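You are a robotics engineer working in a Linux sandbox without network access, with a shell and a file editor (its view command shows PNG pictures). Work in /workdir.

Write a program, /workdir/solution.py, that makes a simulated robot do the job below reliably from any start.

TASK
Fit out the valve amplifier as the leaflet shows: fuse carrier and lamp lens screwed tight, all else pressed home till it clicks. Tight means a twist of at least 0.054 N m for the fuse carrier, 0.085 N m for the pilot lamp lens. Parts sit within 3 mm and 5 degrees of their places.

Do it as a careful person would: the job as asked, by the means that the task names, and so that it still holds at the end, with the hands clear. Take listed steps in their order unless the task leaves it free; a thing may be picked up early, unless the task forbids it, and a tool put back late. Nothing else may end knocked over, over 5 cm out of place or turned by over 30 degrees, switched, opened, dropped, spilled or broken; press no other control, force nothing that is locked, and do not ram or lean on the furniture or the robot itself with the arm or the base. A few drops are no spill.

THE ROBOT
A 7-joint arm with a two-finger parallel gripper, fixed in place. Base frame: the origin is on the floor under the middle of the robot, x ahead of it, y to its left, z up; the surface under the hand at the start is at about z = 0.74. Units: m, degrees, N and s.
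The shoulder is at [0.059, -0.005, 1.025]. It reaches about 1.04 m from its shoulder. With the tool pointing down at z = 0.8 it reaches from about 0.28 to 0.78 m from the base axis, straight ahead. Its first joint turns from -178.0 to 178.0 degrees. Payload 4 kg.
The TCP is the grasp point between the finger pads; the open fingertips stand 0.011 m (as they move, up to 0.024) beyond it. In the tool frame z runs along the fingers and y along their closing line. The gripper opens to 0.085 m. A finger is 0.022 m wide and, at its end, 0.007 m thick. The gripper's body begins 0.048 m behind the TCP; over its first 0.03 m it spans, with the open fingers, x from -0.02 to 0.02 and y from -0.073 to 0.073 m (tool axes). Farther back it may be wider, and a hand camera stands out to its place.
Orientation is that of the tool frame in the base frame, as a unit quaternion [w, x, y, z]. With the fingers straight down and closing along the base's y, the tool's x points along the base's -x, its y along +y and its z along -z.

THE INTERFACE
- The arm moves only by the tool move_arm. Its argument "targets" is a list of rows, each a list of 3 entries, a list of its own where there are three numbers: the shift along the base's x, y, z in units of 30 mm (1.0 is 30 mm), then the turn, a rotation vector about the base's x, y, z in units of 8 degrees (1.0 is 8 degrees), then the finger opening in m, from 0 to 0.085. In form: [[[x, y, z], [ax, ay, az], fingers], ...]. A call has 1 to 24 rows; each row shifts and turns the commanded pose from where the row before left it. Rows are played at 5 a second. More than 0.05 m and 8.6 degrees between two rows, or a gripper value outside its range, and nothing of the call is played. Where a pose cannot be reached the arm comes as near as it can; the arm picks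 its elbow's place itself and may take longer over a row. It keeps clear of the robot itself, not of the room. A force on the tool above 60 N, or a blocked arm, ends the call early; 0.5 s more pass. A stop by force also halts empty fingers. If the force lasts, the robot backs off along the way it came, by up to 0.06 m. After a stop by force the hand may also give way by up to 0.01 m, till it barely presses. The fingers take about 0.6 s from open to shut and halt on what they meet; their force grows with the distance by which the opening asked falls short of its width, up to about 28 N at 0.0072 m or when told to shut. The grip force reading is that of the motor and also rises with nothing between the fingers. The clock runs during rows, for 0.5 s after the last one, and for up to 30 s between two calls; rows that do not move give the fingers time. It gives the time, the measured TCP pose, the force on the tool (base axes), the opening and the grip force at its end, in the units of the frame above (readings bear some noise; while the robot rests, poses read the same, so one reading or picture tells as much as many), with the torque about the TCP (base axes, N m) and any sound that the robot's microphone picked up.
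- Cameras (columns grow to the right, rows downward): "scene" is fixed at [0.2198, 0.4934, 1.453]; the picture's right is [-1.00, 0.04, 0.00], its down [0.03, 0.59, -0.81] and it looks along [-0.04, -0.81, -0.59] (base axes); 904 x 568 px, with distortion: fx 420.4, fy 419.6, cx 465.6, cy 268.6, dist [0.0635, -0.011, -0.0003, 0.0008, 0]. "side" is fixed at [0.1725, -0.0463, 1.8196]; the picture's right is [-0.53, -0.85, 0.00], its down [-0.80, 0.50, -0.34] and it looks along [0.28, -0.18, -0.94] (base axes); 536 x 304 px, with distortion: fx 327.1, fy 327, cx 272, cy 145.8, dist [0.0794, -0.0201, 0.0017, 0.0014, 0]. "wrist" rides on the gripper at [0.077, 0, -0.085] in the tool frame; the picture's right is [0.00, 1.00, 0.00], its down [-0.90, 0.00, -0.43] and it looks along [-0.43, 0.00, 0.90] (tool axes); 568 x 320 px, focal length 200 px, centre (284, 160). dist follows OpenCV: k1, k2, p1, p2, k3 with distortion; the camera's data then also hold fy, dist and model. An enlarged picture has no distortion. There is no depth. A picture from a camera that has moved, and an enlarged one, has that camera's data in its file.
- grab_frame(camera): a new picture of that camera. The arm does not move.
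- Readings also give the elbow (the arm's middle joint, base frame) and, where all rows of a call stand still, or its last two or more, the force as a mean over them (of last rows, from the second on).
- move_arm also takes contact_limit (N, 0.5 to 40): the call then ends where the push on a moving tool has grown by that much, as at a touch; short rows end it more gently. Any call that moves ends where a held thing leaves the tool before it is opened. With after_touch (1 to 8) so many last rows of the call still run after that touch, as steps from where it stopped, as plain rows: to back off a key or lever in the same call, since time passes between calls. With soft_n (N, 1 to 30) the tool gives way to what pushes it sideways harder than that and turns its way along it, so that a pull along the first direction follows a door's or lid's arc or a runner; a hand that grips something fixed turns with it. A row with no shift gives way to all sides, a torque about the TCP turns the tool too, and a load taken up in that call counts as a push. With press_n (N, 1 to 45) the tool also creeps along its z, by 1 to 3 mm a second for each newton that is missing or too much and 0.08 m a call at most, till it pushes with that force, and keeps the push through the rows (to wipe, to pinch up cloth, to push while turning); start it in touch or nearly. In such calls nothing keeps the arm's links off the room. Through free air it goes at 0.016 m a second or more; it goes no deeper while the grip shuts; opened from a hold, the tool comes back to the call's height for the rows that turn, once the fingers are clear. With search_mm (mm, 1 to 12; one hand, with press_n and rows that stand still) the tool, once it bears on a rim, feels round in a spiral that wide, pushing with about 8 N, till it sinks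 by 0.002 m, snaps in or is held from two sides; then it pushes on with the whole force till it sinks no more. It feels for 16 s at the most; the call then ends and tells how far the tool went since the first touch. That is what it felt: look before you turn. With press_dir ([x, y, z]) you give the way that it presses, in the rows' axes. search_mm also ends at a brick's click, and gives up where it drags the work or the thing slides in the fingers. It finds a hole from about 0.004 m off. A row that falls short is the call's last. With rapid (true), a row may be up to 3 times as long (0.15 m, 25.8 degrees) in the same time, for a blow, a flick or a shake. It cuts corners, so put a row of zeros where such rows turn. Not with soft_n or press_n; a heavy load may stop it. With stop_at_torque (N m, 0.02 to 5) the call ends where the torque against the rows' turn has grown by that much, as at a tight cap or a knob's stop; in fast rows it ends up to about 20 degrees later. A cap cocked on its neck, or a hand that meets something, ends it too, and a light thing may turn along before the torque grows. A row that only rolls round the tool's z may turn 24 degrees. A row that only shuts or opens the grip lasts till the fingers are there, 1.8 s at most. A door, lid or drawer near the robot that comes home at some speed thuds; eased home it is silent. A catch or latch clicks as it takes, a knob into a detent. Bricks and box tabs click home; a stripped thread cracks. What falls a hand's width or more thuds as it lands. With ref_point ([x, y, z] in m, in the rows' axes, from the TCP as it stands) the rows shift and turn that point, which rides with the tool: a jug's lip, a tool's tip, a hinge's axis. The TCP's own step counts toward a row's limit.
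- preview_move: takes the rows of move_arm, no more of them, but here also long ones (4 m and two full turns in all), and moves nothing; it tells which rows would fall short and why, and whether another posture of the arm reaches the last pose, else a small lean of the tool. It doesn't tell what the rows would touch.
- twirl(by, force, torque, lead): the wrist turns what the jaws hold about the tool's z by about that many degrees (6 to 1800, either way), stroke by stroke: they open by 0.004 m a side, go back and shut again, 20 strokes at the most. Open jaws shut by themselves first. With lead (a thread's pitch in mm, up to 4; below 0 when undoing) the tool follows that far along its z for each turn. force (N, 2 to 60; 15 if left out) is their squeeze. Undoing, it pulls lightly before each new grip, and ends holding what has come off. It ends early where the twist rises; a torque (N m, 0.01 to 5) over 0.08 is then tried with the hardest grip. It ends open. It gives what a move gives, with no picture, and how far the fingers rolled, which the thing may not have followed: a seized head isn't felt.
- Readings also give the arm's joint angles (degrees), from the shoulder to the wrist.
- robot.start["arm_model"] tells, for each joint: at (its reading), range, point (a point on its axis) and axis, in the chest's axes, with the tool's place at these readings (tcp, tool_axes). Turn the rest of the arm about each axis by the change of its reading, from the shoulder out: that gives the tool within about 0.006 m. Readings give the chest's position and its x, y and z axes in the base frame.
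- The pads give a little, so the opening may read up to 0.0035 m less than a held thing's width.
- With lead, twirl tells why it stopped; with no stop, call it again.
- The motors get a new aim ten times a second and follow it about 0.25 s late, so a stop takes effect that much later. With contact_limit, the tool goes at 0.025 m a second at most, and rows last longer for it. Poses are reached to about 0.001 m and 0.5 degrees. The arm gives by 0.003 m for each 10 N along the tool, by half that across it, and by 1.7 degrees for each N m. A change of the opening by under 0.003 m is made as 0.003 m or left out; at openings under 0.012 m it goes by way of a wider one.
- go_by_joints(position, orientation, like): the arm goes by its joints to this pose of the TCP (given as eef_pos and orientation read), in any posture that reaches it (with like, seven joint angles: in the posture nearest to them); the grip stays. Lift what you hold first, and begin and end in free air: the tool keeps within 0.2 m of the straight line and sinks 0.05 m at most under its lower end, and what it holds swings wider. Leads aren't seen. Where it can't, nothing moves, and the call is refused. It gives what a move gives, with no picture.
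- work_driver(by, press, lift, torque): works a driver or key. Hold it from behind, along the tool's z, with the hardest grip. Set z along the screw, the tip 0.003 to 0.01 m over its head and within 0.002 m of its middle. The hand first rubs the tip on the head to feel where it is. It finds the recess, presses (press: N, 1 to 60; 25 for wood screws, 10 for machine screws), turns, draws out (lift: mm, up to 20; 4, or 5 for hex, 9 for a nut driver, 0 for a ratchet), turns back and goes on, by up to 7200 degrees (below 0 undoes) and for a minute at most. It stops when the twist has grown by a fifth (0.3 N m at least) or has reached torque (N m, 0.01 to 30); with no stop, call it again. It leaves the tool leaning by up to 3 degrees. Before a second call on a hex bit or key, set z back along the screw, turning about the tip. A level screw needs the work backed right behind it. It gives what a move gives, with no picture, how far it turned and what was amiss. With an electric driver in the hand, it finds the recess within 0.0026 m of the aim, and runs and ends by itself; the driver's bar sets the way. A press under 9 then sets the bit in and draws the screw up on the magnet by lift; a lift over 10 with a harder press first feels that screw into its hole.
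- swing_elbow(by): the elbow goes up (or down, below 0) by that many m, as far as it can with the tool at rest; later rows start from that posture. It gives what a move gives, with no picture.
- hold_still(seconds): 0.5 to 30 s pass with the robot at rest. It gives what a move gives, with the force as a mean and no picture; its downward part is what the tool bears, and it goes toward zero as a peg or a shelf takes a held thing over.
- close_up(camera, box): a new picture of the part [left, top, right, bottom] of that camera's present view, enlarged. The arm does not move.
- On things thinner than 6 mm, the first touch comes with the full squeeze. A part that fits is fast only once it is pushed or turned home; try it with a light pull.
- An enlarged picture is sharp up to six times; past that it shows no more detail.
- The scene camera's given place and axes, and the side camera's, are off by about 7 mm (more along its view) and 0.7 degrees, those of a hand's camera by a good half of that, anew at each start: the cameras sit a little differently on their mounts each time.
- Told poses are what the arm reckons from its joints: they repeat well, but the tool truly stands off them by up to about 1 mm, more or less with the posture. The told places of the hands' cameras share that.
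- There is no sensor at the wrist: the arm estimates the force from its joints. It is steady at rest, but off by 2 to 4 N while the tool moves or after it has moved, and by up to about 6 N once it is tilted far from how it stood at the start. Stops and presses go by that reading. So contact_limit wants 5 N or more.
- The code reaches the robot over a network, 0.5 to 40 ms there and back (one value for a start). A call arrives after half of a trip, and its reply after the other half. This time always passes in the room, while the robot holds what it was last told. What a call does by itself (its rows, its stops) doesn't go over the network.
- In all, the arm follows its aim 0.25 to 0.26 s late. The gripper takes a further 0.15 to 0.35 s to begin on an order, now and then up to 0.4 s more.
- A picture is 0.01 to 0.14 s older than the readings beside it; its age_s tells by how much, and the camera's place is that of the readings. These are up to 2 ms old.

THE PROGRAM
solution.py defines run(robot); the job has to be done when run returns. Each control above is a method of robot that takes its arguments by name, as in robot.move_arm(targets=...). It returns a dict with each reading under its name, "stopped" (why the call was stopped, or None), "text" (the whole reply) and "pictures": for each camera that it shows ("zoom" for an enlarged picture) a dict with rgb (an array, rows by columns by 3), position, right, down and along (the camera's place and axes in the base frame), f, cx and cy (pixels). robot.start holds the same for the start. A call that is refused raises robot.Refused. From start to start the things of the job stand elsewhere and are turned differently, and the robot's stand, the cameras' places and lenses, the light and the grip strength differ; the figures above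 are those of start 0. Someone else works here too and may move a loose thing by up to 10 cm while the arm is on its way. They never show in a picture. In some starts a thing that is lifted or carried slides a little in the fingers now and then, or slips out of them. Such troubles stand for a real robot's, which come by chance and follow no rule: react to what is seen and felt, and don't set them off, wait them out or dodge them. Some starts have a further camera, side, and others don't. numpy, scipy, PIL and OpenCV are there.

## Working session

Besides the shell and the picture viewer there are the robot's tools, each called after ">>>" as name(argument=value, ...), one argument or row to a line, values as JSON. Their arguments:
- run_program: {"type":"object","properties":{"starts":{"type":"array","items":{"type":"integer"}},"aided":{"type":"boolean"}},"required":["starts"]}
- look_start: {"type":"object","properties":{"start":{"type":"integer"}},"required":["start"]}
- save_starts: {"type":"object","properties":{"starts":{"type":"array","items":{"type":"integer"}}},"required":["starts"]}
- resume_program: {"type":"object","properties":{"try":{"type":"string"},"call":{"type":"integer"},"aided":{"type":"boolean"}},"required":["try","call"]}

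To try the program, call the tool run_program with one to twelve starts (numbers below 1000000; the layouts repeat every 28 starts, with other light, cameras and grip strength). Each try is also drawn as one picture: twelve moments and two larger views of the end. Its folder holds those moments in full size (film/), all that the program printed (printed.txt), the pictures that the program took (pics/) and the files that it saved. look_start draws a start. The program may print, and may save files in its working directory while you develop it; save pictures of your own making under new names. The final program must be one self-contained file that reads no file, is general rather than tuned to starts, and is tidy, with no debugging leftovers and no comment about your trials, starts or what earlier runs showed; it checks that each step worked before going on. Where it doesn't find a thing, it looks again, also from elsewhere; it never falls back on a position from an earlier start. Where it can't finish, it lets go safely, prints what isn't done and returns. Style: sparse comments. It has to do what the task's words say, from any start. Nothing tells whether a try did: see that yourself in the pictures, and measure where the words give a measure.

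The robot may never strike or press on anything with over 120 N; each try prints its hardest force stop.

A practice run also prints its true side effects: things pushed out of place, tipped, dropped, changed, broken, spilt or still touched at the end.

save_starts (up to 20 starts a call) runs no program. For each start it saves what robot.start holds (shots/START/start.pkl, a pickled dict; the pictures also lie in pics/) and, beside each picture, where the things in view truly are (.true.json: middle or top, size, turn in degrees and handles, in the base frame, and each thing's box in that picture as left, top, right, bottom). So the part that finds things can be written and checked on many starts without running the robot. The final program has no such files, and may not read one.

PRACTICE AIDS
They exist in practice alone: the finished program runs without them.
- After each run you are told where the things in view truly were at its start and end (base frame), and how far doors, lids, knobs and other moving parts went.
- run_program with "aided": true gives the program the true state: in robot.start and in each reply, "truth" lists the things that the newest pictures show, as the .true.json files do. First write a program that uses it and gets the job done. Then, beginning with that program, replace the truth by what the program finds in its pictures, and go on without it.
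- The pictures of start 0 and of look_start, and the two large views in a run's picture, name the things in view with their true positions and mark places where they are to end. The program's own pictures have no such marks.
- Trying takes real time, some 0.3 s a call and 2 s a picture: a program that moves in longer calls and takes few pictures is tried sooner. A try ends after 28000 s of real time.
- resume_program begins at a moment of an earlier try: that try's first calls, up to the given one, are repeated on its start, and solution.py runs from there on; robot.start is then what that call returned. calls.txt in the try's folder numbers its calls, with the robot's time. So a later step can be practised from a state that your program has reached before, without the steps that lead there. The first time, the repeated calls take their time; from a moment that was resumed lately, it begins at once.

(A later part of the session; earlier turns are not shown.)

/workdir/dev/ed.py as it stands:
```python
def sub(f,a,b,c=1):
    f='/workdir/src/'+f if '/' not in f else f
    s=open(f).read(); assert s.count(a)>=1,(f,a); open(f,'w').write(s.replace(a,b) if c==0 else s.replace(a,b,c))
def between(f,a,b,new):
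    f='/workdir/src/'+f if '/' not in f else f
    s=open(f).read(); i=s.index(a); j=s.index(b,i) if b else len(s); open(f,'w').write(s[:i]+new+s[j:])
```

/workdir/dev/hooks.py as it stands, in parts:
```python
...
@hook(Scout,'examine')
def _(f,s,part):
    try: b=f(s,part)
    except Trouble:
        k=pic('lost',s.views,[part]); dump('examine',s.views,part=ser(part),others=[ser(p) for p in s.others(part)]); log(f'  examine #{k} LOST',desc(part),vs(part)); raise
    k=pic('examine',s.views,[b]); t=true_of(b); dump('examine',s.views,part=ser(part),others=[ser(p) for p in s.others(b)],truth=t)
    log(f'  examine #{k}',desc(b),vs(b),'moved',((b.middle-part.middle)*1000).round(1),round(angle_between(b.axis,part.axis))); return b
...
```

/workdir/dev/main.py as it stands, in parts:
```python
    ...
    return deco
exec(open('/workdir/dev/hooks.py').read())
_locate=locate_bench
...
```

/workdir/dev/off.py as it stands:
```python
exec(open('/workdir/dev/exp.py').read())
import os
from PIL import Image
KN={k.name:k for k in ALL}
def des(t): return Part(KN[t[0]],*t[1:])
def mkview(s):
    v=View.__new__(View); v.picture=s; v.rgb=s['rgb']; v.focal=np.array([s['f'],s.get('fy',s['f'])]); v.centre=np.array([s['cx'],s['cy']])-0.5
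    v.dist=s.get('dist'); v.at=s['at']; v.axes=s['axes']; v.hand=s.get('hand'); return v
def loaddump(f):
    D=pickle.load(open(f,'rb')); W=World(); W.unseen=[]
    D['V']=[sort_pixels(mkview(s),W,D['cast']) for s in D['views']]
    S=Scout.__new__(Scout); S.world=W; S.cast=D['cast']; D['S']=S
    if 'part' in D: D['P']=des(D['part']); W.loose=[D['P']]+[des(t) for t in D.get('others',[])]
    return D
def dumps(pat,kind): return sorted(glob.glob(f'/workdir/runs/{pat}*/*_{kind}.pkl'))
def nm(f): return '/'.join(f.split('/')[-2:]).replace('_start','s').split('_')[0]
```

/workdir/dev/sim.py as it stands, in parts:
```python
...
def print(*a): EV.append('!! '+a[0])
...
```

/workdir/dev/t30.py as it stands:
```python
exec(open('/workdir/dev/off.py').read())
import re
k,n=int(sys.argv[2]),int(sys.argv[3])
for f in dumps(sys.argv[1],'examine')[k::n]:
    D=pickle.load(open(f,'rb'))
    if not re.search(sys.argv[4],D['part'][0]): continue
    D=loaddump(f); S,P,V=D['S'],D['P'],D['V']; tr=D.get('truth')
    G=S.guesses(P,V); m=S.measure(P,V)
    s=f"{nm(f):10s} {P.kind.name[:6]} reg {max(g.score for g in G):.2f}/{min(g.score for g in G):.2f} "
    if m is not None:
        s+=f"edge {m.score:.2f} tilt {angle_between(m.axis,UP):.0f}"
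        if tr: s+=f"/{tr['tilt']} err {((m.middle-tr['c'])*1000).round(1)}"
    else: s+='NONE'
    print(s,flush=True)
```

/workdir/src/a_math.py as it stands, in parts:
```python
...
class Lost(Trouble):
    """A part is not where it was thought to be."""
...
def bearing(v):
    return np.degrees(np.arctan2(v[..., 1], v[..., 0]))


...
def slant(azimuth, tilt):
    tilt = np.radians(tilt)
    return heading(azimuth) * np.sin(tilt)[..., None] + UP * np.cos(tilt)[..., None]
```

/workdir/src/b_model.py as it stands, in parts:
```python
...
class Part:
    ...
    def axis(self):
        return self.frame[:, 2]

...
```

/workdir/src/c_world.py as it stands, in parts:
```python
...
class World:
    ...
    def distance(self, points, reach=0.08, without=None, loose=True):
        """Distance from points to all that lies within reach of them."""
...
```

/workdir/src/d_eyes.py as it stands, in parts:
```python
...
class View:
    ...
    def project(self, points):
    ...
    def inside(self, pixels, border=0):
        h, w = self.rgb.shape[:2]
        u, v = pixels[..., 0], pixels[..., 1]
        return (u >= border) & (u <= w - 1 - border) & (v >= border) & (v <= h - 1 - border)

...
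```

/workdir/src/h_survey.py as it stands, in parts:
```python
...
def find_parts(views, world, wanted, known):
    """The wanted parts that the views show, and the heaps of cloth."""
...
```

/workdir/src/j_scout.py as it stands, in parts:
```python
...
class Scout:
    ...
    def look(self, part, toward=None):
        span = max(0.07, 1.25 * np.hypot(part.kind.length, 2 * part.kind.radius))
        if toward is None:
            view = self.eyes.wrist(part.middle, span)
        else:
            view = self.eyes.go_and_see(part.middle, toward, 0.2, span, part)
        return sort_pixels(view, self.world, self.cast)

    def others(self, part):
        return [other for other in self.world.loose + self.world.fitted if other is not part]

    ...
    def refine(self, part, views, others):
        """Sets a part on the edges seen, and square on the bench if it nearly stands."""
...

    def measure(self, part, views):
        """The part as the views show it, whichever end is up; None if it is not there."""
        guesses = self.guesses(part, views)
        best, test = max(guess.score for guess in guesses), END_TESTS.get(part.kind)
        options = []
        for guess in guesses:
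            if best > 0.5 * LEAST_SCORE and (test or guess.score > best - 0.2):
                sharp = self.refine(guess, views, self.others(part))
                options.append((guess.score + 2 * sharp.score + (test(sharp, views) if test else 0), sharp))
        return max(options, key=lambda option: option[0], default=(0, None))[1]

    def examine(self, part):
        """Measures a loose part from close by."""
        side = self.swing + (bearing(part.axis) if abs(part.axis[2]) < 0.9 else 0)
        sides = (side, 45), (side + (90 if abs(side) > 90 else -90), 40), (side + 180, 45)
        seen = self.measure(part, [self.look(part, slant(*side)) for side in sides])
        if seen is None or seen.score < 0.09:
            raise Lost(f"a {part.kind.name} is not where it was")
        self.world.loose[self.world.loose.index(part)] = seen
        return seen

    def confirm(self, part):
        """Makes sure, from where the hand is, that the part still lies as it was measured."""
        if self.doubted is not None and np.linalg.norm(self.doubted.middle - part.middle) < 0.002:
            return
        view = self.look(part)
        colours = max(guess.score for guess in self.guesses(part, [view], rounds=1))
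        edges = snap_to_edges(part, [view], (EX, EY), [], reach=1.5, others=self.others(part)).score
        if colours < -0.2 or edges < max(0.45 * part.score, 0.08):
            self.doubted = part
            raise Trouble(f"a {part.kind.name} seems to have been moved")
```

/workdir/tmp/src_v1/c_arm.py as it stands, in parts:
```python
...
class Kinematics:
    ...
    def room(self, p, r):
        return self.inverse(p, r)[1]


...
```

View /workdir/tmp/a.png

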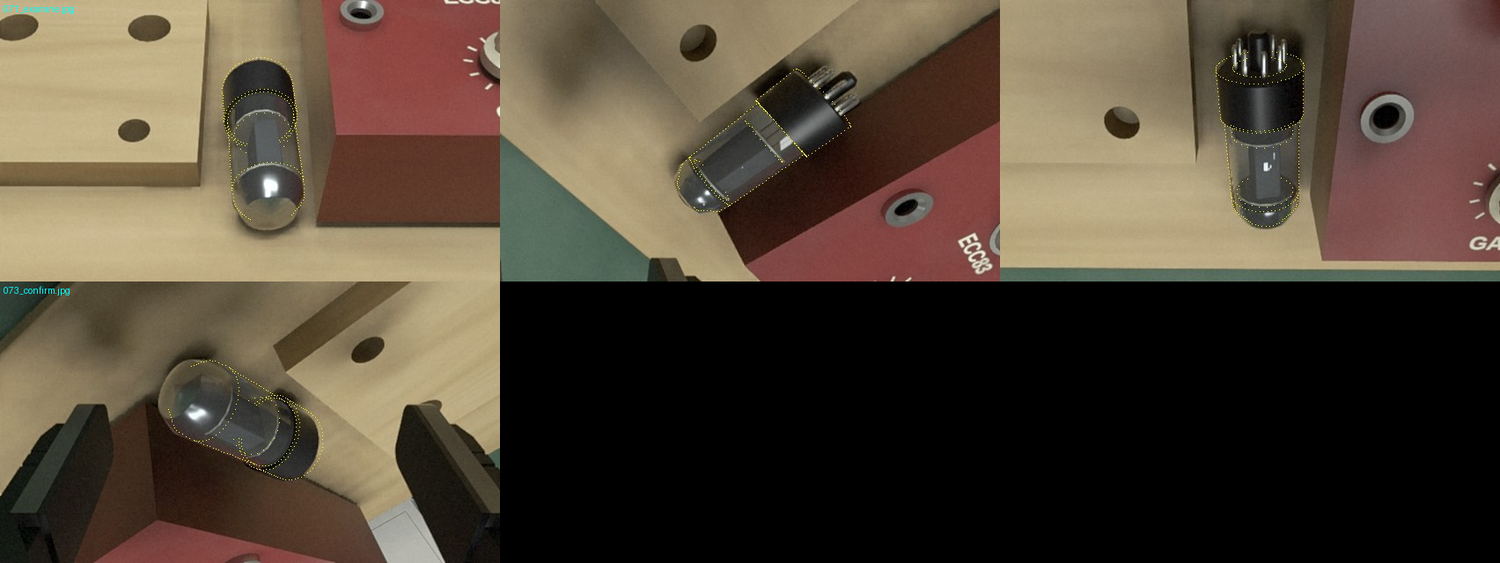

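```bash
cd /workdir && python3 - <<'E'
exec(open('/workdir/dev/ed.py').read())
between('j_scout.py','    def measure(','    def confirm(','''    def measure(self, part, views):
        """The part as the views show it, whichever end is up; None if it is not there."""
        guesses = self.guesses(part, views)
        for elsewhere in find_parts(views, self.world, [part.kind], self.others(part))[0]:
            if elsewhere.score > max(0.3, *(guess.score + 0.08 for guess in guesses)):
                guesses = self.guesses(elsewhere, views)
        best, test = max(guess.score for guess in guesses), END_TESTS.get(part.kind)
        if best < (0.3 if part.kind is FUSE else 0.5 * LEAST_SCORE):  # a knob looks like the fuse carrier's cap
            return None
        options = []
        for guess in guesses:
            if test or guess.score > best - 0.2:
                sharp = self.refine(guess, views, self.others(part))
                options.append((guess.score + 2 * sharp.score + (test(sharp, views) if test else 0), sharp))
        return max(options, key=lambda option: option[0])[1]

    def examine(self, part, again=True):
        """Measures a loose part from close by."""
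        side = self.swing + (bearing(part.axis) if abs(part.axis[2]) < 0.9 else 0)
        sides = (side, 45), (side + (90 if abs(side) > 90 else -90), 40), (side + 180, 45)
        seen = self.measure(part, [self.look(part, slant(*side)) for side in sides])
        if seen is None or seen.score < 0.09:
            raise Lost(f"a {part.kind.name} is not where it was")
        self.world.loose[self.world.loose.index(part)] = seen
        if again and (np.linalg.norm(seen.middle - part.middle) > 0.018 or abs(seen.axis @ part.axis) < 0.7):
            return self.examine(seen, again=False)
        return seen

''')
sub('/workdir/dev/hooks.py','''def _(f,s,part):
    try: b=f(s,part)''','''def _(f,s,part,**kw):
    try: b=f(s,part,**kw)''')
E
cat > dev/t33.py <<'E'
exec(open('/workdir/dev/off.py').read())
for f in sys.argv[1:]:
    D=loaddump(f); W=D['S'].world; print(f,len(D['V']))
    xs=np.arange(-0.64,0.68,0.02)
    for y in np.arange(0.28,-0.42,-0.03):
        P=np.c_[xs,0*xs+y,0*xs+0.75]
        for _ in range(130): P[:,2]+=MM*(W.distance(P)<0.008)
        n=0
        for v in D['V']:
            px=v.project(P); d=(P-v.at)@v.axes[:,2]; ok=v.inside(px,5)&(d>0); c,r=np.round(px[ok]).astype(int).T; ok[ok]=v.room[r,c]>d[ok]; n=n+ok
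        print(f'{y:5.2f}',''.join('.123456789'[min(k,9)] for k in n))
E
python3 dev/t33.py runs/018_start1/001_survey.pkl runs/018_start41/001_survey.pkl
```

```text
runs/018_start1/001_survey.pkl 20
 0.28 2222222222222222221.............................122222222222333332
 0.25 2222233333333333332.............................123222223344433332
 0.22 2232223333333334445............................1233222334444443333
 0.19 2233334334444444455............................2333333444444444433
 0.16 2233445555444445554.1112222222222222211111111113453344444444444443
 0.13 33444445555554555666655542311111.111112123334565554444444444444443
 0.10 3344444555556667766665522...1....111211111345666754444444444445543
 0.07 3344444555667777777765543........113454444446656665443345555555532
 0.04 3344444457777777777776543...12...135445555446666665542455555555532
 0.01 445555568887777777777864554445555554544455456666676554555555555543
-0.02 445556678888888888888877543555544554434554676677777664655555545533
-0.05 445565667989998888886776545555555544444655679888877766655555544422
-0.08 334555667999999999987766646665445545555787789999988887766556644322
-0.11 345555556899999888889877645435456655557678989999988887766554443322
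-0.14 445555544677666668899888889775666666778998989998988876655444444322
-0.17 445555444566666667778889967777676677778898889888787777544444444422
-0.20 334444444456666667765567767777545666667776677787766555544444444431
-0.23 234444444456666656655567767777645666667776677766765555544444444433
-0.26 234444444455555555555567667777755566666776677766665555544444444433
-0.29 224444443334554444555566667776655556666776666666664455543344444333
-0.32 224433333224444444555456667667655556666544456666554444543333333333
-0.35 2.2222332223444444555456667786665555666654454455554433323333333333
-0.38 ..1112222222333333444456556677765555455554444444443333322233333333
-0.41 ............11111112223333212432311111222.........................
runs/018_start41/001_survey.pkl 20
 0.28 2222222222222222221.............................122222222222333333
 0.25 2222233333333333332.............................122222222233333333
 0.22 2332223333333334444............................1232222223334443333
 0.19 2333334334444444444............................2332223444444444333
 0.16 23334455555444444432111222222222222222211......2333344444444444433
 0.13 344444455555554444666555423111111111112243455554434444444444444442
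 0.10 3444444555555556766665522...1....111211111456666764444444444444443
 0.07 3444444555555667777775553........113444555456666665442344444444443
 0.04 34444444556666777777776641..13....33345555446766665553444444444443
 0.01 445555556676777777778766655445554443345655578666675554555555555554
-0.02 445556666678888888899877643455544443334565778777776554655555555554
-0.05 445566666889998888998876535555444443456675778988777666655555555554
-0.08 334555666899999999997765556653445545566898888999988777766666654444
-0.11 345555555799999998999896556455455545668878999999988777766555443332
-0.14 445555544566666688888787767764455567888898999998988766655444444332
-0.17 445555444455666677777777767666554567888897899879887655544444444432
-0.20 344444444455566677776676656666544566777776687778776555544444444432
-0.23 234444444455556656666676656666545566777775566667666555544444444432
-0.26 234444444455444556666666656666645566666665566666654444544444444433
-0.29 224444444344444555666565556666555556666665566666654444433344444333
-0.32 224443333344444455655566556666655556666655565555554444433333344333
-0.35 213333333234444445455456655667665555665544345555554444323333333223
-0.38 111112222233333333344455544455565444444443344444443333322222222222
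-0.41 ..........1.1.1.1...21212131211222.21.111..........1..............
```

```bash
cd /workdir && ls && wc -l src/*.py && cat dev/cfg.json && cat dev/stub.sh && cat dev/build.py
```

```text
data
dev
pics
runs
shots
solution.py
src
start0
tmp
    78 src/a_math.py
   196 src/b_model.py
   167 src/c_arm.py
    90 src/c_world.py
   129 src/d_eyes.py
    97 src/d_move.py
   150 src/e_calib.py
    90 src/f_colour.py
   244 src/g_fit.py
   198 src/h_survey.py
   239 src/i_grasp.py
   110 src/j_scout.py
   207 src/k_hands.py
   133 src/l_main.py
  2128 total
{"cached":0,"limit":3600,"same":4}
echo "exec(open('/workdir/dev/main.py').read())" > /workdir/solution.py
import glob,sys
s=''.join(open(f).read().rstrip('\n')+'\n\n\n' for f in sorted(glob.glob('/workdir/src/*.py'))).rstrip('\n')+'\n'
open(sys.argv[1] if len(sys.argv)>1 else '/workdir/solution.py','w').write(s)
```

```bash
cd /workdir && (time python3 dev/t30.py 018 0 8 . 2>&1 | tail -15)
```

```text
018s34/006 fuse c reg 0.59/0.01 edge 0.22 tilt 91/90 err [ 0.7  0.9 -0.6]
018s34/029 black  reg 0.80/0.42 edge 0.28 tilt 0/0 err [1.2 0.8 0.1]
018s34/061 valve  reg 0.68/0.68 edge 0.40 tilt 90/90 err [ 0.7  1.4 -0.9]
018s35/002 pilot  reg 0.43/0.24 edge 0.17 tilt 0/0 err [ 2.7  0.5 -0.3]
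018s35/031 black  reg 0.76/0.43 edge 0.24 tilt 0/0 err [1.3 1.6 1.2]
018s35/062 valve  reg 0.17/-0.03 edge 0.34 tilt 0/0 err [ 0.6  1.3 -1.2]
018s39/008 fuse c reg 0.64/-0.02 edge 0.27 tilt 90/90 err [ 0.3 -2.1 -0.3]
018s39/038 small  reg 0.66/0.40 edge 0.29 tilt 0/0 err [-0.1 -1.8 -0.7]
018s39/070 power  reg 0.73/0.60 edge 0.20 tilt 91/92 err [ 0.5 -2.2 -0.1]
018s41/013 fuse c reg -0.82/-0.82 NONE
018s41/034 fuse c reg 0.07/-0.05 NONE
018s41/057 black  reg 0.58/0.53 edge 0.25 tilt 0/0 err [ 0.2  0.4 -0.1]
018s9/002  pilot  reg 0.42/0.27 edge 0.27 tilt 0/0 err [-0.1 -0.8 -0.8]
018s9/028  black  reg 0.80/0.41 edge 0.28 tilt 0/0 err [ 0.  -0.9 -0.5]
018s9/059  valve  reg 0.61/0.58 edge 0.46 tilt 90/90 err [-1.6 -1.5 -0.7]
real	2m13.528s
user	3m46.415s
sys	0m2.092s
```

```bash
cd /workdir && cat src/a_math.py src/b_model.py src/c_arm.py
```

```text
"""Fits out the valve amplifier in the order of its leaflet.

Everything is planned in the bench frame: origin on the floor under the middle of the chassis,
x to the right along its front, y toward the leaflet, z up. Lengths are in metres.
"""
import contextlib
import functools
import itertools
from dataclasses import dataclass, replace

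import cv2
import numpy as np
from scipy import ndimage
from scipy.optimize import least_squares, milp
from scipy.spatial.transform import Rotation

MM = 0.001
EX, EY, UP = np.eye(3)


class Trouble(Exception):
    """A step did not work out."""


class Lost(Trouble):
    """A part is not where it was thought to be."""


class Unreachable(Trouble):
    """The hand cannot get to a place."""


def unit(v):
    v = np.asarray(v, float)
    return v / np.maximum(np.linalg.norm(v, axis=-1, keepdims=True), 1e-12)


def turn(axis, degrees):
    return Rotation.from_rotvec(unit(axis) * np.radians(np.asarray(degrees, float))[..., None]).as_matrix()


def rotvec(matrix):
    return np.degrees(Rotation.from_matrix(matrix).as_rotvec())


def heading(degrees):
    a = np.radians(degrees)
    return np.stack([np.cos(a), np.sin(a), np.zeros_like(a)], -1)


def bearing(v):
    return np.degrees(np.arctan2(v[..., 1], v[..., 0]))


def angle_between(a, b):
    return np.degrees(np.arccos(np.clip((unit(a) * unit(b)).sum(-1), -1, 1)))


def wrap(degrees):
    return (degrees + 180) % 360 - 180


def hand_axes(azimuth, lean=0.0):
    """Tool axes with the camera toward azimuth and the fingers leaning that way from straight down."""
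    return turn(UP, azimuth) @ turn(EY, -np.asarray(lean, float)) @ np.diag([1.0, -1.0, -1.0])


def frame_along(axis):
    """Axes whose z is the given one."""
    a = unit(np.cross(axis, [0.31, 0.55, 0.775]))
    return np.stack([a, np.cross(axis, a), axis], -1)


def slant(azimuth, tilt):
    tilt = np.radians(tilt)
    return heading(azimuth) * np.sin(tilt)[..., None] + UP * np.cos(tilt)[..., None]


# ---------------------------------------------------------------- the kit, in millimetres where whole

TABLE, BOARD, DECK = 0.740, 0.754, 0.804
DECK_HALF = (0.180, 0.105)
DIALS = np.array([[x, -0.072, DECK] for x in (-0.115, -0.067, -0.019, 0.029, 0.077)])

BLOCKS = {  # x, y and z ranges
    "table": (-665, 720, -420, 385, 690, 740),
    "board": (-428, 428, -154, 154, 730, 754),
    "chassis": (-180, 180, -105, 105, 750, 804),
    "rack": (-418, -230, -83, 33, 750, 768),
    "handle block": (233, 327, -43, 83, 750, 767),
    "bulb block": (368, 402, -33, 63, 750, 783),
    "big core": (-55, 23, 50, 91, 800, 863),
    "big bells": (-48, 16, 32, 106, 800, 856),
    "small core": (-146, -75, 50, 91, 800, 851),
    "small bells": (-138, -82, 36, 104, 800, 846),
    "wall": (-1500, 1500, 385, 600, 0, 2000),
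    "shelf": (-1200, -675, -600, 400, 0, 2000),
}
POSTS = [(x / MM, -72, 4, 815) for x in DIALS[:, 0]] + [(x, -12, 12.5, 820) for x in (-118, -66, -14)]  # x, y, r, top
POSTS += [(46, -8, 16, 808.3), (112, -8, 16, 808.3), (66, 66, 16, 808.3), (124, -72, 8.5, 809), (122, 66, 9.5, 809)]

FINISHES = {  # what a pixel counts for: as it is, if loose, dark, pale, orange; and the finish's shine
    "black": (-1.0, 1.0, 1.0, 0.0, -0.8, 0.0),
    "cream": (-0.8, 0.3, -0.2, 1.5, -0.3, 0.5),
    "ceramic": (-0.8, 0.9, 0.0, 0.9, -0.5, 0.0),
    "steel": (-0.8, 0.3, 0.7, 1.5, -0.3, 0.85),
    "hollow": (-0.6, 0.3, 1.0, 1.0, -0.3, 0.0),
    "glass": (-0.8, 0.4, 1.4, 0.8, -0.3, 0.0),
    "getter": (-0.9, 0.5, 1.4, 0.8, -0.3, 0.4),
    "pins": (-0.2, 0.0, 0.6, 0.8, 0.3, 0.0),
    "mirror": (-0.4, 0.3, 0.6, 0.8, -0.2, 1.0),
    "orange": (-1.0, 0.6, -0.3, 0.0, 1.8, 0.0),
}


@dataclass(eq=False)
class Kind:
    """A turned part."""
    name: str
    outline: tuple  # (height, radius, finish up to the next point), from the middle of the foot to the top
    mark: str  # the finish that tells it from others
    grips: tuple = ()  # ranges of height where the fingers may take it
    peg: float = 0  # length that goes into a hole
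    rings: tuple = ()  # (height, radius) of discs seen through the glass

    def __post_init__(self):
        self.heights, self.radii = np.array([row[:2] for row in self.outline], float).T * MM
        self.length, self.radius, self.peg = self.heights.max(), self.radii.max(), self.peg * MM
        self.finishes = [row[2] for row in self.outline[:-1]]
        self.sides = np.hypot(np.diff(self.heights), np.diff(self.radii))
        self.normals = np.c_[np.diff(self.heights), -np.diff(self.radii)] / self.sides[:, None]
        self.drums = []
        for a, b, r in zip(self.heights[:-1], self.heights[1:], np.maximum(self.radii[:-1], self.radii[1:])):
            if b > a and self.drums and abs(r - self.drums[-1][2]) < 1.2 * MM:
                self.drums[-1] = self.drums[-1][0], b, max(r, self.drums[-1][2])
            elif b > a:
                self.drums.append((a, b, r))

    def radius_at(self, height):
        return np.interp(height, self.heights[1:-1], self.radii[1:-1])


def knob(colour):
    outline = (0, 0, colour), (0, 12, colour), (3, 12, colour), (5, 9.4, colour), (19, 8.7, colour), (19, 0)
    return Kind(colour + " knob", outline, colour, ((5.5, 19),))


def rod(name, length, radius):
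    return Kind(name, ((0, 0, "steel"), (0, radius, "steel"), (length, radius, "steel"), (length, 0)), "steel")


BULB = Kind("pilot bulb", ((0, 0, "pins"), (0, 4, "pins"), (8, 4, "cream"), (8.5, 6, "cream"), (22, 6, "cream"),
                           (25.3, 3.6, "cream"), (25.7, 0)), "cream", ((9, 22),), 8)
FUSE = Kind("fuse carrier", ((0, 0, "steel"), (1.3, 3.1, "steel"), (5, 3.2, "ceramic"), (22.5, 3.2, "steel"),
                             (27.5, 3.2, "black"), (27.5, 9.2, "black"), (43.6, 9.2, "black"), (43.6, 0)),
            "ceramic", ((28, 43.5),), 27)
LENS = Kind("lamp lens", ((0, 0, "hollow"), (0, 12.3, "mirror"), (17, 12.3, "mirror"), (17, 11.2, "orange"),
                          (24, 11.2, "orange"), (28.3, 8, "orange"), (30, 0)), "orange", ((0.5, 16.5),))
CREAM_KNOB, BLACK_KNOB = knob("cream"), knob("black")
SMALL = Kind("small valve", ((0, 0, "pins"), (0, 6.3, "pins"), (6, 6.3, "pins"), (7, 10.4, "glass"),
                             (44, 10.4, "getter"), (48, 10.1, "getter"), (53, 5.8, "getter"), (55, 0)),
             "getter", ((8, 47),), 6, ((14, 8), (39.5, 8)))
SHIELD = Kind("valve shield", ((0, 0, "hollow"), (0, 13.9, "steel"), (58.5, 13.9, "steel"), (60, 12, "steel"),
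                               (60, 5.5, "black"), (60, 0)), "steel", ((1, 58),))
OCTAL = (0, 0, "pins"), (0, 3.7, "pins"), (3.5, 3.7, "pins"), (3.5, 9.7, "pins")
POWER = Kind("power valve", (*OCTAL, (12.5, 9.7, "black"), (12.5, 15.9, "black"), (31, 15.9, "black"),
                             (31, 14.5, "glass"), (67.5, 14.5, "getter"), (73, 14, "getter"), (80, 8.5, "getter"),
                             (83, 0)), "black", ((13, 30.5), (31.5, 71)), 12.5, ((39.5, 12), (67, 12)))
RECTIFIER = Kind("rectifier", (*OCTAL, (12.5, 9.7, "orange"), (12.5, 15.9, "orange"), (30.5, 15.9, "orange"),
                               (30.5, 14.5, "glass"), (39, 15.5, "glass"), (61, 19.5, "glass"), (71, 17.5, "glass"),
                               (80, 13, "glass"), (85.5, 12.6, "getter"), (91, 12.3, "getter"), (95, 7.5, "getter"),
                               (97, 0)), "orange", ((13, 30), (56, 66), (80, 91)), 12.5, ((39.5, 12), (75, 12)))
BAR, LEG, PEG = rod("bar", 70, 6), rod("leg", 42, 6), rod("peg", 10, 3.7)
HANDLE = Kind("handle", rod("", 68, 51).outline, "steel", peg=10)
BAR_HEIGHT, LEG_SPREAD = 0.0625, 0.045


@dataclass(eq=False)
class Part:
    kind: Kind
    foot: np.ndarray
    frame: np.ndarray  # its z runs from foot to top; a handle's bar lies along its y
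    score: float = 0.0

    @classmethod
    def about(cls, kind, middle, axis, score=0.0):
        return cls(kind, middle - axis * kind.length / 2, frame_along(axis), score)

    @property
    def axis(self):
        return self.frame[:, 2]

    @property
    def middle(self):
        return self.at(self.kind.length / 2)

    def at(self, height):
        return self.foot + np.asarray(height)[..., None] * self.axis

    def carried(self, p, r):
        """The part as it lies when the frame that it is given in takes that pose."""
        return Part(self.kind, p + r @ self.foot, r @ self.frame, self.score)

    def seen_from(self, p, r):
        return self.carried(-p @ r, r.T)

    def moved(self, shift, spin=(0, 0, 0)):
        r = Rotation.from_rotvec(spin).as_matrix()
        return self.carried(self.middle + shift - r @ self.middle, r)

    def pieces(self):
        """The turned parts that it consists of."""
        if self.kind is not HANDLE:
            return [self]
        pieces = [Part.about(BAR, BAR_HEIGHT * UP, EY)]
        pieces += [Part(kind, np.array([0, y, z]), np.eye(3)) for y in (-LEG_SPREAD, LEG_SPREAD)
                   for kind, z in ((LEG, HANDLE.peg), (PEG, 0))]
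        return [piece.carried(self.foot, self.frame) for piece in pieces]

    def drums(self):
        stretch = {BAR: 0.016}
        return [(piece.at((a + b) / 2), piece.axis, (b - a) / 2 + stretch.get(piece.kind, 0), radius)
                for piece in self.pieces() for a, b, radius in piece.kind.drums]

    def skin(self, spacing=0.005):
        """Points on its surface."""
        points = []
        for piece in self.pieces():
            kind = piece.kind
            heights = np.r_[kind.heights + 1e-6, kind.heights - 1e-6, np.arange(0, kind.length, spacing)]
            heights = np.unique(heights.clip(0, kind.length))
            ring = heading(np.arange(0, 360, 30)) @ piece.frame.T
            points.append(piece.at(heights)[:, None] + kind.radius_at(heights)[:, None, None] * ring)
        return np.vstack(points).reshape(-1, 3)


def upright(kind, x, y, z):
    return Part(kind, np.array([x, y, z]) * MM, np.eye(3))


HOLDERS = [upright(BULB, 385, -15, 775), upright(FUSE, 385, 45, 756)]
HOLDERS += [upright(kind, x, y, z) for x in (-258, -324, -390)
            for kind, y, z in ((SMALL, -64, 762), (POWER, 6, 755.5), (RECTIFIER, 6, 755.5))]
HOLDERS += [upright(HANDLE, x, 20, 758) for x in (250, 310)]


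@dataclass(eq=False)
class Seat:
    label: str
    home: Part
    rim: float  # height of the foot where a part that is off centre is held up
    clear: float  # height of the foot over all that stands on the seat
    torque: float = 0  # to screw it with


def stands_in(part, seat):
    return (part.kind is seat.home.kind and np.linalg.norm((part.foot - seat.home.foot)[:2]) < 0.004
            and angle_between(part.axis, UP) < 6 and part.foot[2] < seat.rim - 0.0015)


SEATS = [Seat("PILOT", upright(BULB, 124, -72, 801), 0.809, 0.809),
         Seat("FUSE", upright(FUSE, 122, 66, 782), 0.809, 0.809, 0.08),
         Seat("PILOT", upright(LENS, 124, -72, 804), 0.811, 0.827, 0.12)]
SEATS += [Seat(f"dial {i + 1}", upright(BLACK_KNOB if 0 < i < 4 else CREAM_KNOB, x / MM, -72, 806), 0.815, 0.815)
          for i, x in enumerate(DIALS[:, 0])]
SEATS += [Seat(f"ECC83 {i + 1}", upright(kind, x, -12, z), rim, clear)
          for kind, z, rim, clear in ((SMALL, 805, 0.814, 0.820), (SHIELD, 804, 0.820, 0.860))
          for i, x in enumerate((-118, -66, -14))]
SEATS += [Seat(label, upright(kind, x, y, 796), 0.8083, 0.8083) for label, kind, x, y in
          (("5Y3", RECTIFIER, 66, 66), ("left 6V6", POWER, 46, -8), ("right 6V6", POWER, 112, -8))]
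SEATS += [Seat(side + " grommets", upright(HANDLE, x, 0, 796), 0.806, 0.806)
          for side, x in (("left", -166), ("right", 166))]


# ---------------------------------------------------------------- arm

UPPER_ARM, FOREARM, WRIST_TO_TCP = 0.4208, 0.3144, 0.3095
JOINT_LOW = np.array([-175, -126, -175, 2, -175, -117, -175])
JOINT_HIGH = np.array([175, 126, 175, 145, 175, 117, 175])
JOINT_MARGIN = np.array([15, 10, 10, 12, 12, 6, 12])
FLANGE = np.diag([-1.0, -1.0, 1.0])
FULL_OPEN = 0.085
STILL = np.zeros(3), np.zeros(3)


class Kinematics:
    """The arm as a shoulder, an elbow and a wrist, in the bench frame."""

    def __init__(self, shoulder, yaw):
        self.shoulder = shoulder
        self.base = turn(UP, yaw)

    def forward(self, q):
        r = self.base @ turn(UP, q[..., 0]) @ turn(EY, q[..., 1]) @ turn(UP, -q[..., 2])
        p = self.shoulder + UPPER_ARM * r[..., 2]
        r = r @ turn(EY, q[..., 3])
        p = p + FOREARM * r[..., 2]
        r = r @ turn(UP, -q[..., 4]) @ turn(EY, q[..., 5]) @ turn(UP, -q[..., 6]) @ FLANGE
        return p + WRIST_TO_TCP * r[..., 2], r

    def elbow(self, q):
        return self.shoulder + UPPER_ARM * (self.base @ turn(UP, q[..., 0]) @ turn(EY, q[..., 1]))[..., 2]

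    def inverse(self, p, r, roll=0.0):
        """Joint angles for poses, the fifth near roll, and by how many degrees they keep inside their range."""
        w = (p - WRIST_TO_TCP * r[..., 2] - self.shoulder) @ self.base
        d = np.linalg.norm(w, axis=-1)
        bend = (d ** 2 - UPPER_ARM ** 2 - FOREARM ** 2) / (2 * UPPER_ARM * FOREARM)
        q4 = np.arccos(np.clip(bend, -1, 1))
        q2 = np.arccos(w[..., 2] / d) - np.arctan2(FOREARM * np.sin(q4), UPPER_ARM + FOREARM * np.cos(q4))
        forearm = self.base @ turn(UP, bearing(w)) @ turn(EY, np.degrees(q2 + q4))
        hand = np.swapaxes(forearm, -1, -2) @ r @ FLANGE
        side = np.where(np.abs(wrap(bearing(hand[..., 2]) + roll)) > 101, -1.0, 1.0)
        q5 = -np.arctan2(side * hand[..., 1, 2], side * hand[..., 0, 2])
        q6 = side * np.arccos(np.clip(hand[..., 2, 2], -1, 1))
        q7 = -np.arctan2(side * hand[..., 2, 1], -side * hand[..., 2, 0])
        q = np.degrees(np.stack([np.radians(bearing(w)), q2, 0 * q2, q4, q5, q6, q7], -1))
        room = (np.minimum(q - JOINT_LOW, JOINT_HIGH - q) - JOINT_MARGIN).min(-1)
        return q, room - 100 * np.maximum(bend - 1, 0)

    def room_beside(self, p, r, q):
        """The room at poses close to those of q; none if the wrist would have to swing round."""
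        near, room = self.inverse(p, r)
        return np.where(np.abs(near - q).max(-1) < 60, room, -90)


class Arm:
    """The robot's controls, with poses in the bench frame."""

    def __init__(self, robot):
        self.robot = robot
        self.reading = robot.start
        self.opening = FULL_OPEN
        self.snapped = False
        self.load = None  # the held part, in the tool frame
        self.origin, self.axes = np.zeros(3), np.eye(3)
        self.offset = np.zeros(3)  # of the hand's own reckoning from the camera's
        self.aim = self.p, self.r
        self.set_bench(np.zeros(3), 0.0)

    def set_bench(self, origin, yaw):
        p, r = self.origin + self.axes @ self.aim[0], self.axes @ self.aim[1]
        self.origin, self.yaw, self.axes = np.asarray(origin, float), yaw, turn(UP, yaw)
        self.aim = (p - self.origin) @ self.axes, self.axes.T @ r
        start = self.robot.start
        points = np.array(start["arm_model"]["point"])
        shoulder = np.array(start["chest position"]) + [points[0, 0], points[0, 1], points[1, 2]]
        self.kin = Kinematics((shoulder - self.origin) @ self.axes, -yaw)

    @property
    def p(self):
        return (np.array(self.reading["eef_pos"]) - self.origin) @ self.axes - self.offset

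    @property
    def r(self):
        return self.axes.T @ Rotation.from_quat(np.roll(self.reading["orientation"], -1)).as_matrix()

    @property
    def q(self):
        return np.array(self.reading["joint angles"])

    @property
    def force(self):
        return np.array(self.reading.get("mean force", self.reading["force"])) @ self.axes

    @property
    def width(self):
        return self.reading["width"]

    def learn(self, p):
        """Takes note that a seat has drawn the tool to where the camera puts p."""
        change = 0.5 * (self.p - p).clip(-0.002, 0.002) * [1, 1, 0]
        self.offset = self.offset + change
        self.aim = self.aim[0] - change, self.aim[1]

    def ask(self, name, **arguments):
        try:
            reply = getattr(self.robot, name)(**arguments)
        except self.robot.Refused as refusal:
            raise Trouble(f"{name} was refused: {refusal}") from refusal
        self.snapped |= any(line.startswith("heard") and "snap" in line for line in reply["text"].split("\n"))
        return reply

    def call(self, name, **arguments):
        self.reading = self.ask(name, **arguments)
        self.sync()
        return self.reading

    def sync(self):
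        """Takes the measured pose for the commanded one, as it is in free air."""
        self.aim = self.p, self.r

    def play(self, steps, **options):
        """Plays (shift, turn) steps from the commanded pose; tells why they ended early, if they did."""
        for i in range(0, len(steps), 24):
            p, r = self.aim
            rows = []
            for shift, spin in steps[i:i + 24]:
                rows.append([(self.axes @ shift / 0.03).tolist(), (self.axes @ spin / 8).tolist(), float(self.opening)])
                p, r = p + shift, Rotation.from_rotvec(spin, degrees=True).as_matrix() @ r
            reply = self.call("move_arm", targets=rows, **options)
            if self.load is not None and self.width < 0.004:
                kind, self.load = self.load.kind, None
                raise Lost(f"the {kind.name} slipped out")
            if reply["stopped"] or "out of reach" in reply["text"]:
                return reply["stopped"] or "out of reach"
            if "press_n" not in options:
                self.aim = p, r
        return None

    def follow(self, legs, rest=1, **options):
        """Plays legs of poses and a step length one after the other, easing in and out of each."""
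        steps, (p, r) = [], self.aim
        for poses, step in legs:
            ps, rs = (np.array(x) for x in zip((p, r), *poses))
            spins = rotvec(rs[1:] @ np.swapaxes(rs[:-1], 1, 2))
            cost = np.maximum(np.linalg.norm(np.diff(ps, axis=0), axis=1) / step, np.linalg.norm(spins, axis=1) / 8.2)
            marks = np.r_[0, np.cumsum(cost + 1e-9)]
            paces = np.r_[0.5, np.ones(int(marks[-1])), 0.5] if marks[-1] > 0.5 else np.ones(1)
            for s in np.cumsum(paces) / paces.sum() * marks[-1]:
                i = min(np.searchsorted(marks, s) - 1, len(cost) - 1)
                t = (s - marks[i]) / (marks[i + 1] - marks[i])
                p_next = ps[i] + t * (ps[i + 1] - ps[i])
                r_next = Rotation.from_rotvec(t * spins[i], degrees=True).as_matrix() @ rs[i]
                steps.append((p_next - p, rotvec(r_next @ r.T)))
                p, r = p_next, r_next
        return self.play(steps + [STILL] * rest, **options)

    def line(self, p, r=None, step=0.01, **options):
        return self.follow([([(p, self.aim[1] if r is None else r)], step)], **options)

    def fingers(self, opening):
        self.opening = min(opening, FULL_OPEN)
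        self.play([STILL])

    def by_joints(self, p, r):
        quaternion = np.roll(Rotation.from_matrix(self.axes @ r).as_quat(), 1)
        return self.call("go_by_joints", position=(self.origin + self.axes @ p).tolist(),
                         orientation=quaternion.tolist(), like=self.kin.inverse(p, r)[0].tolist())
```

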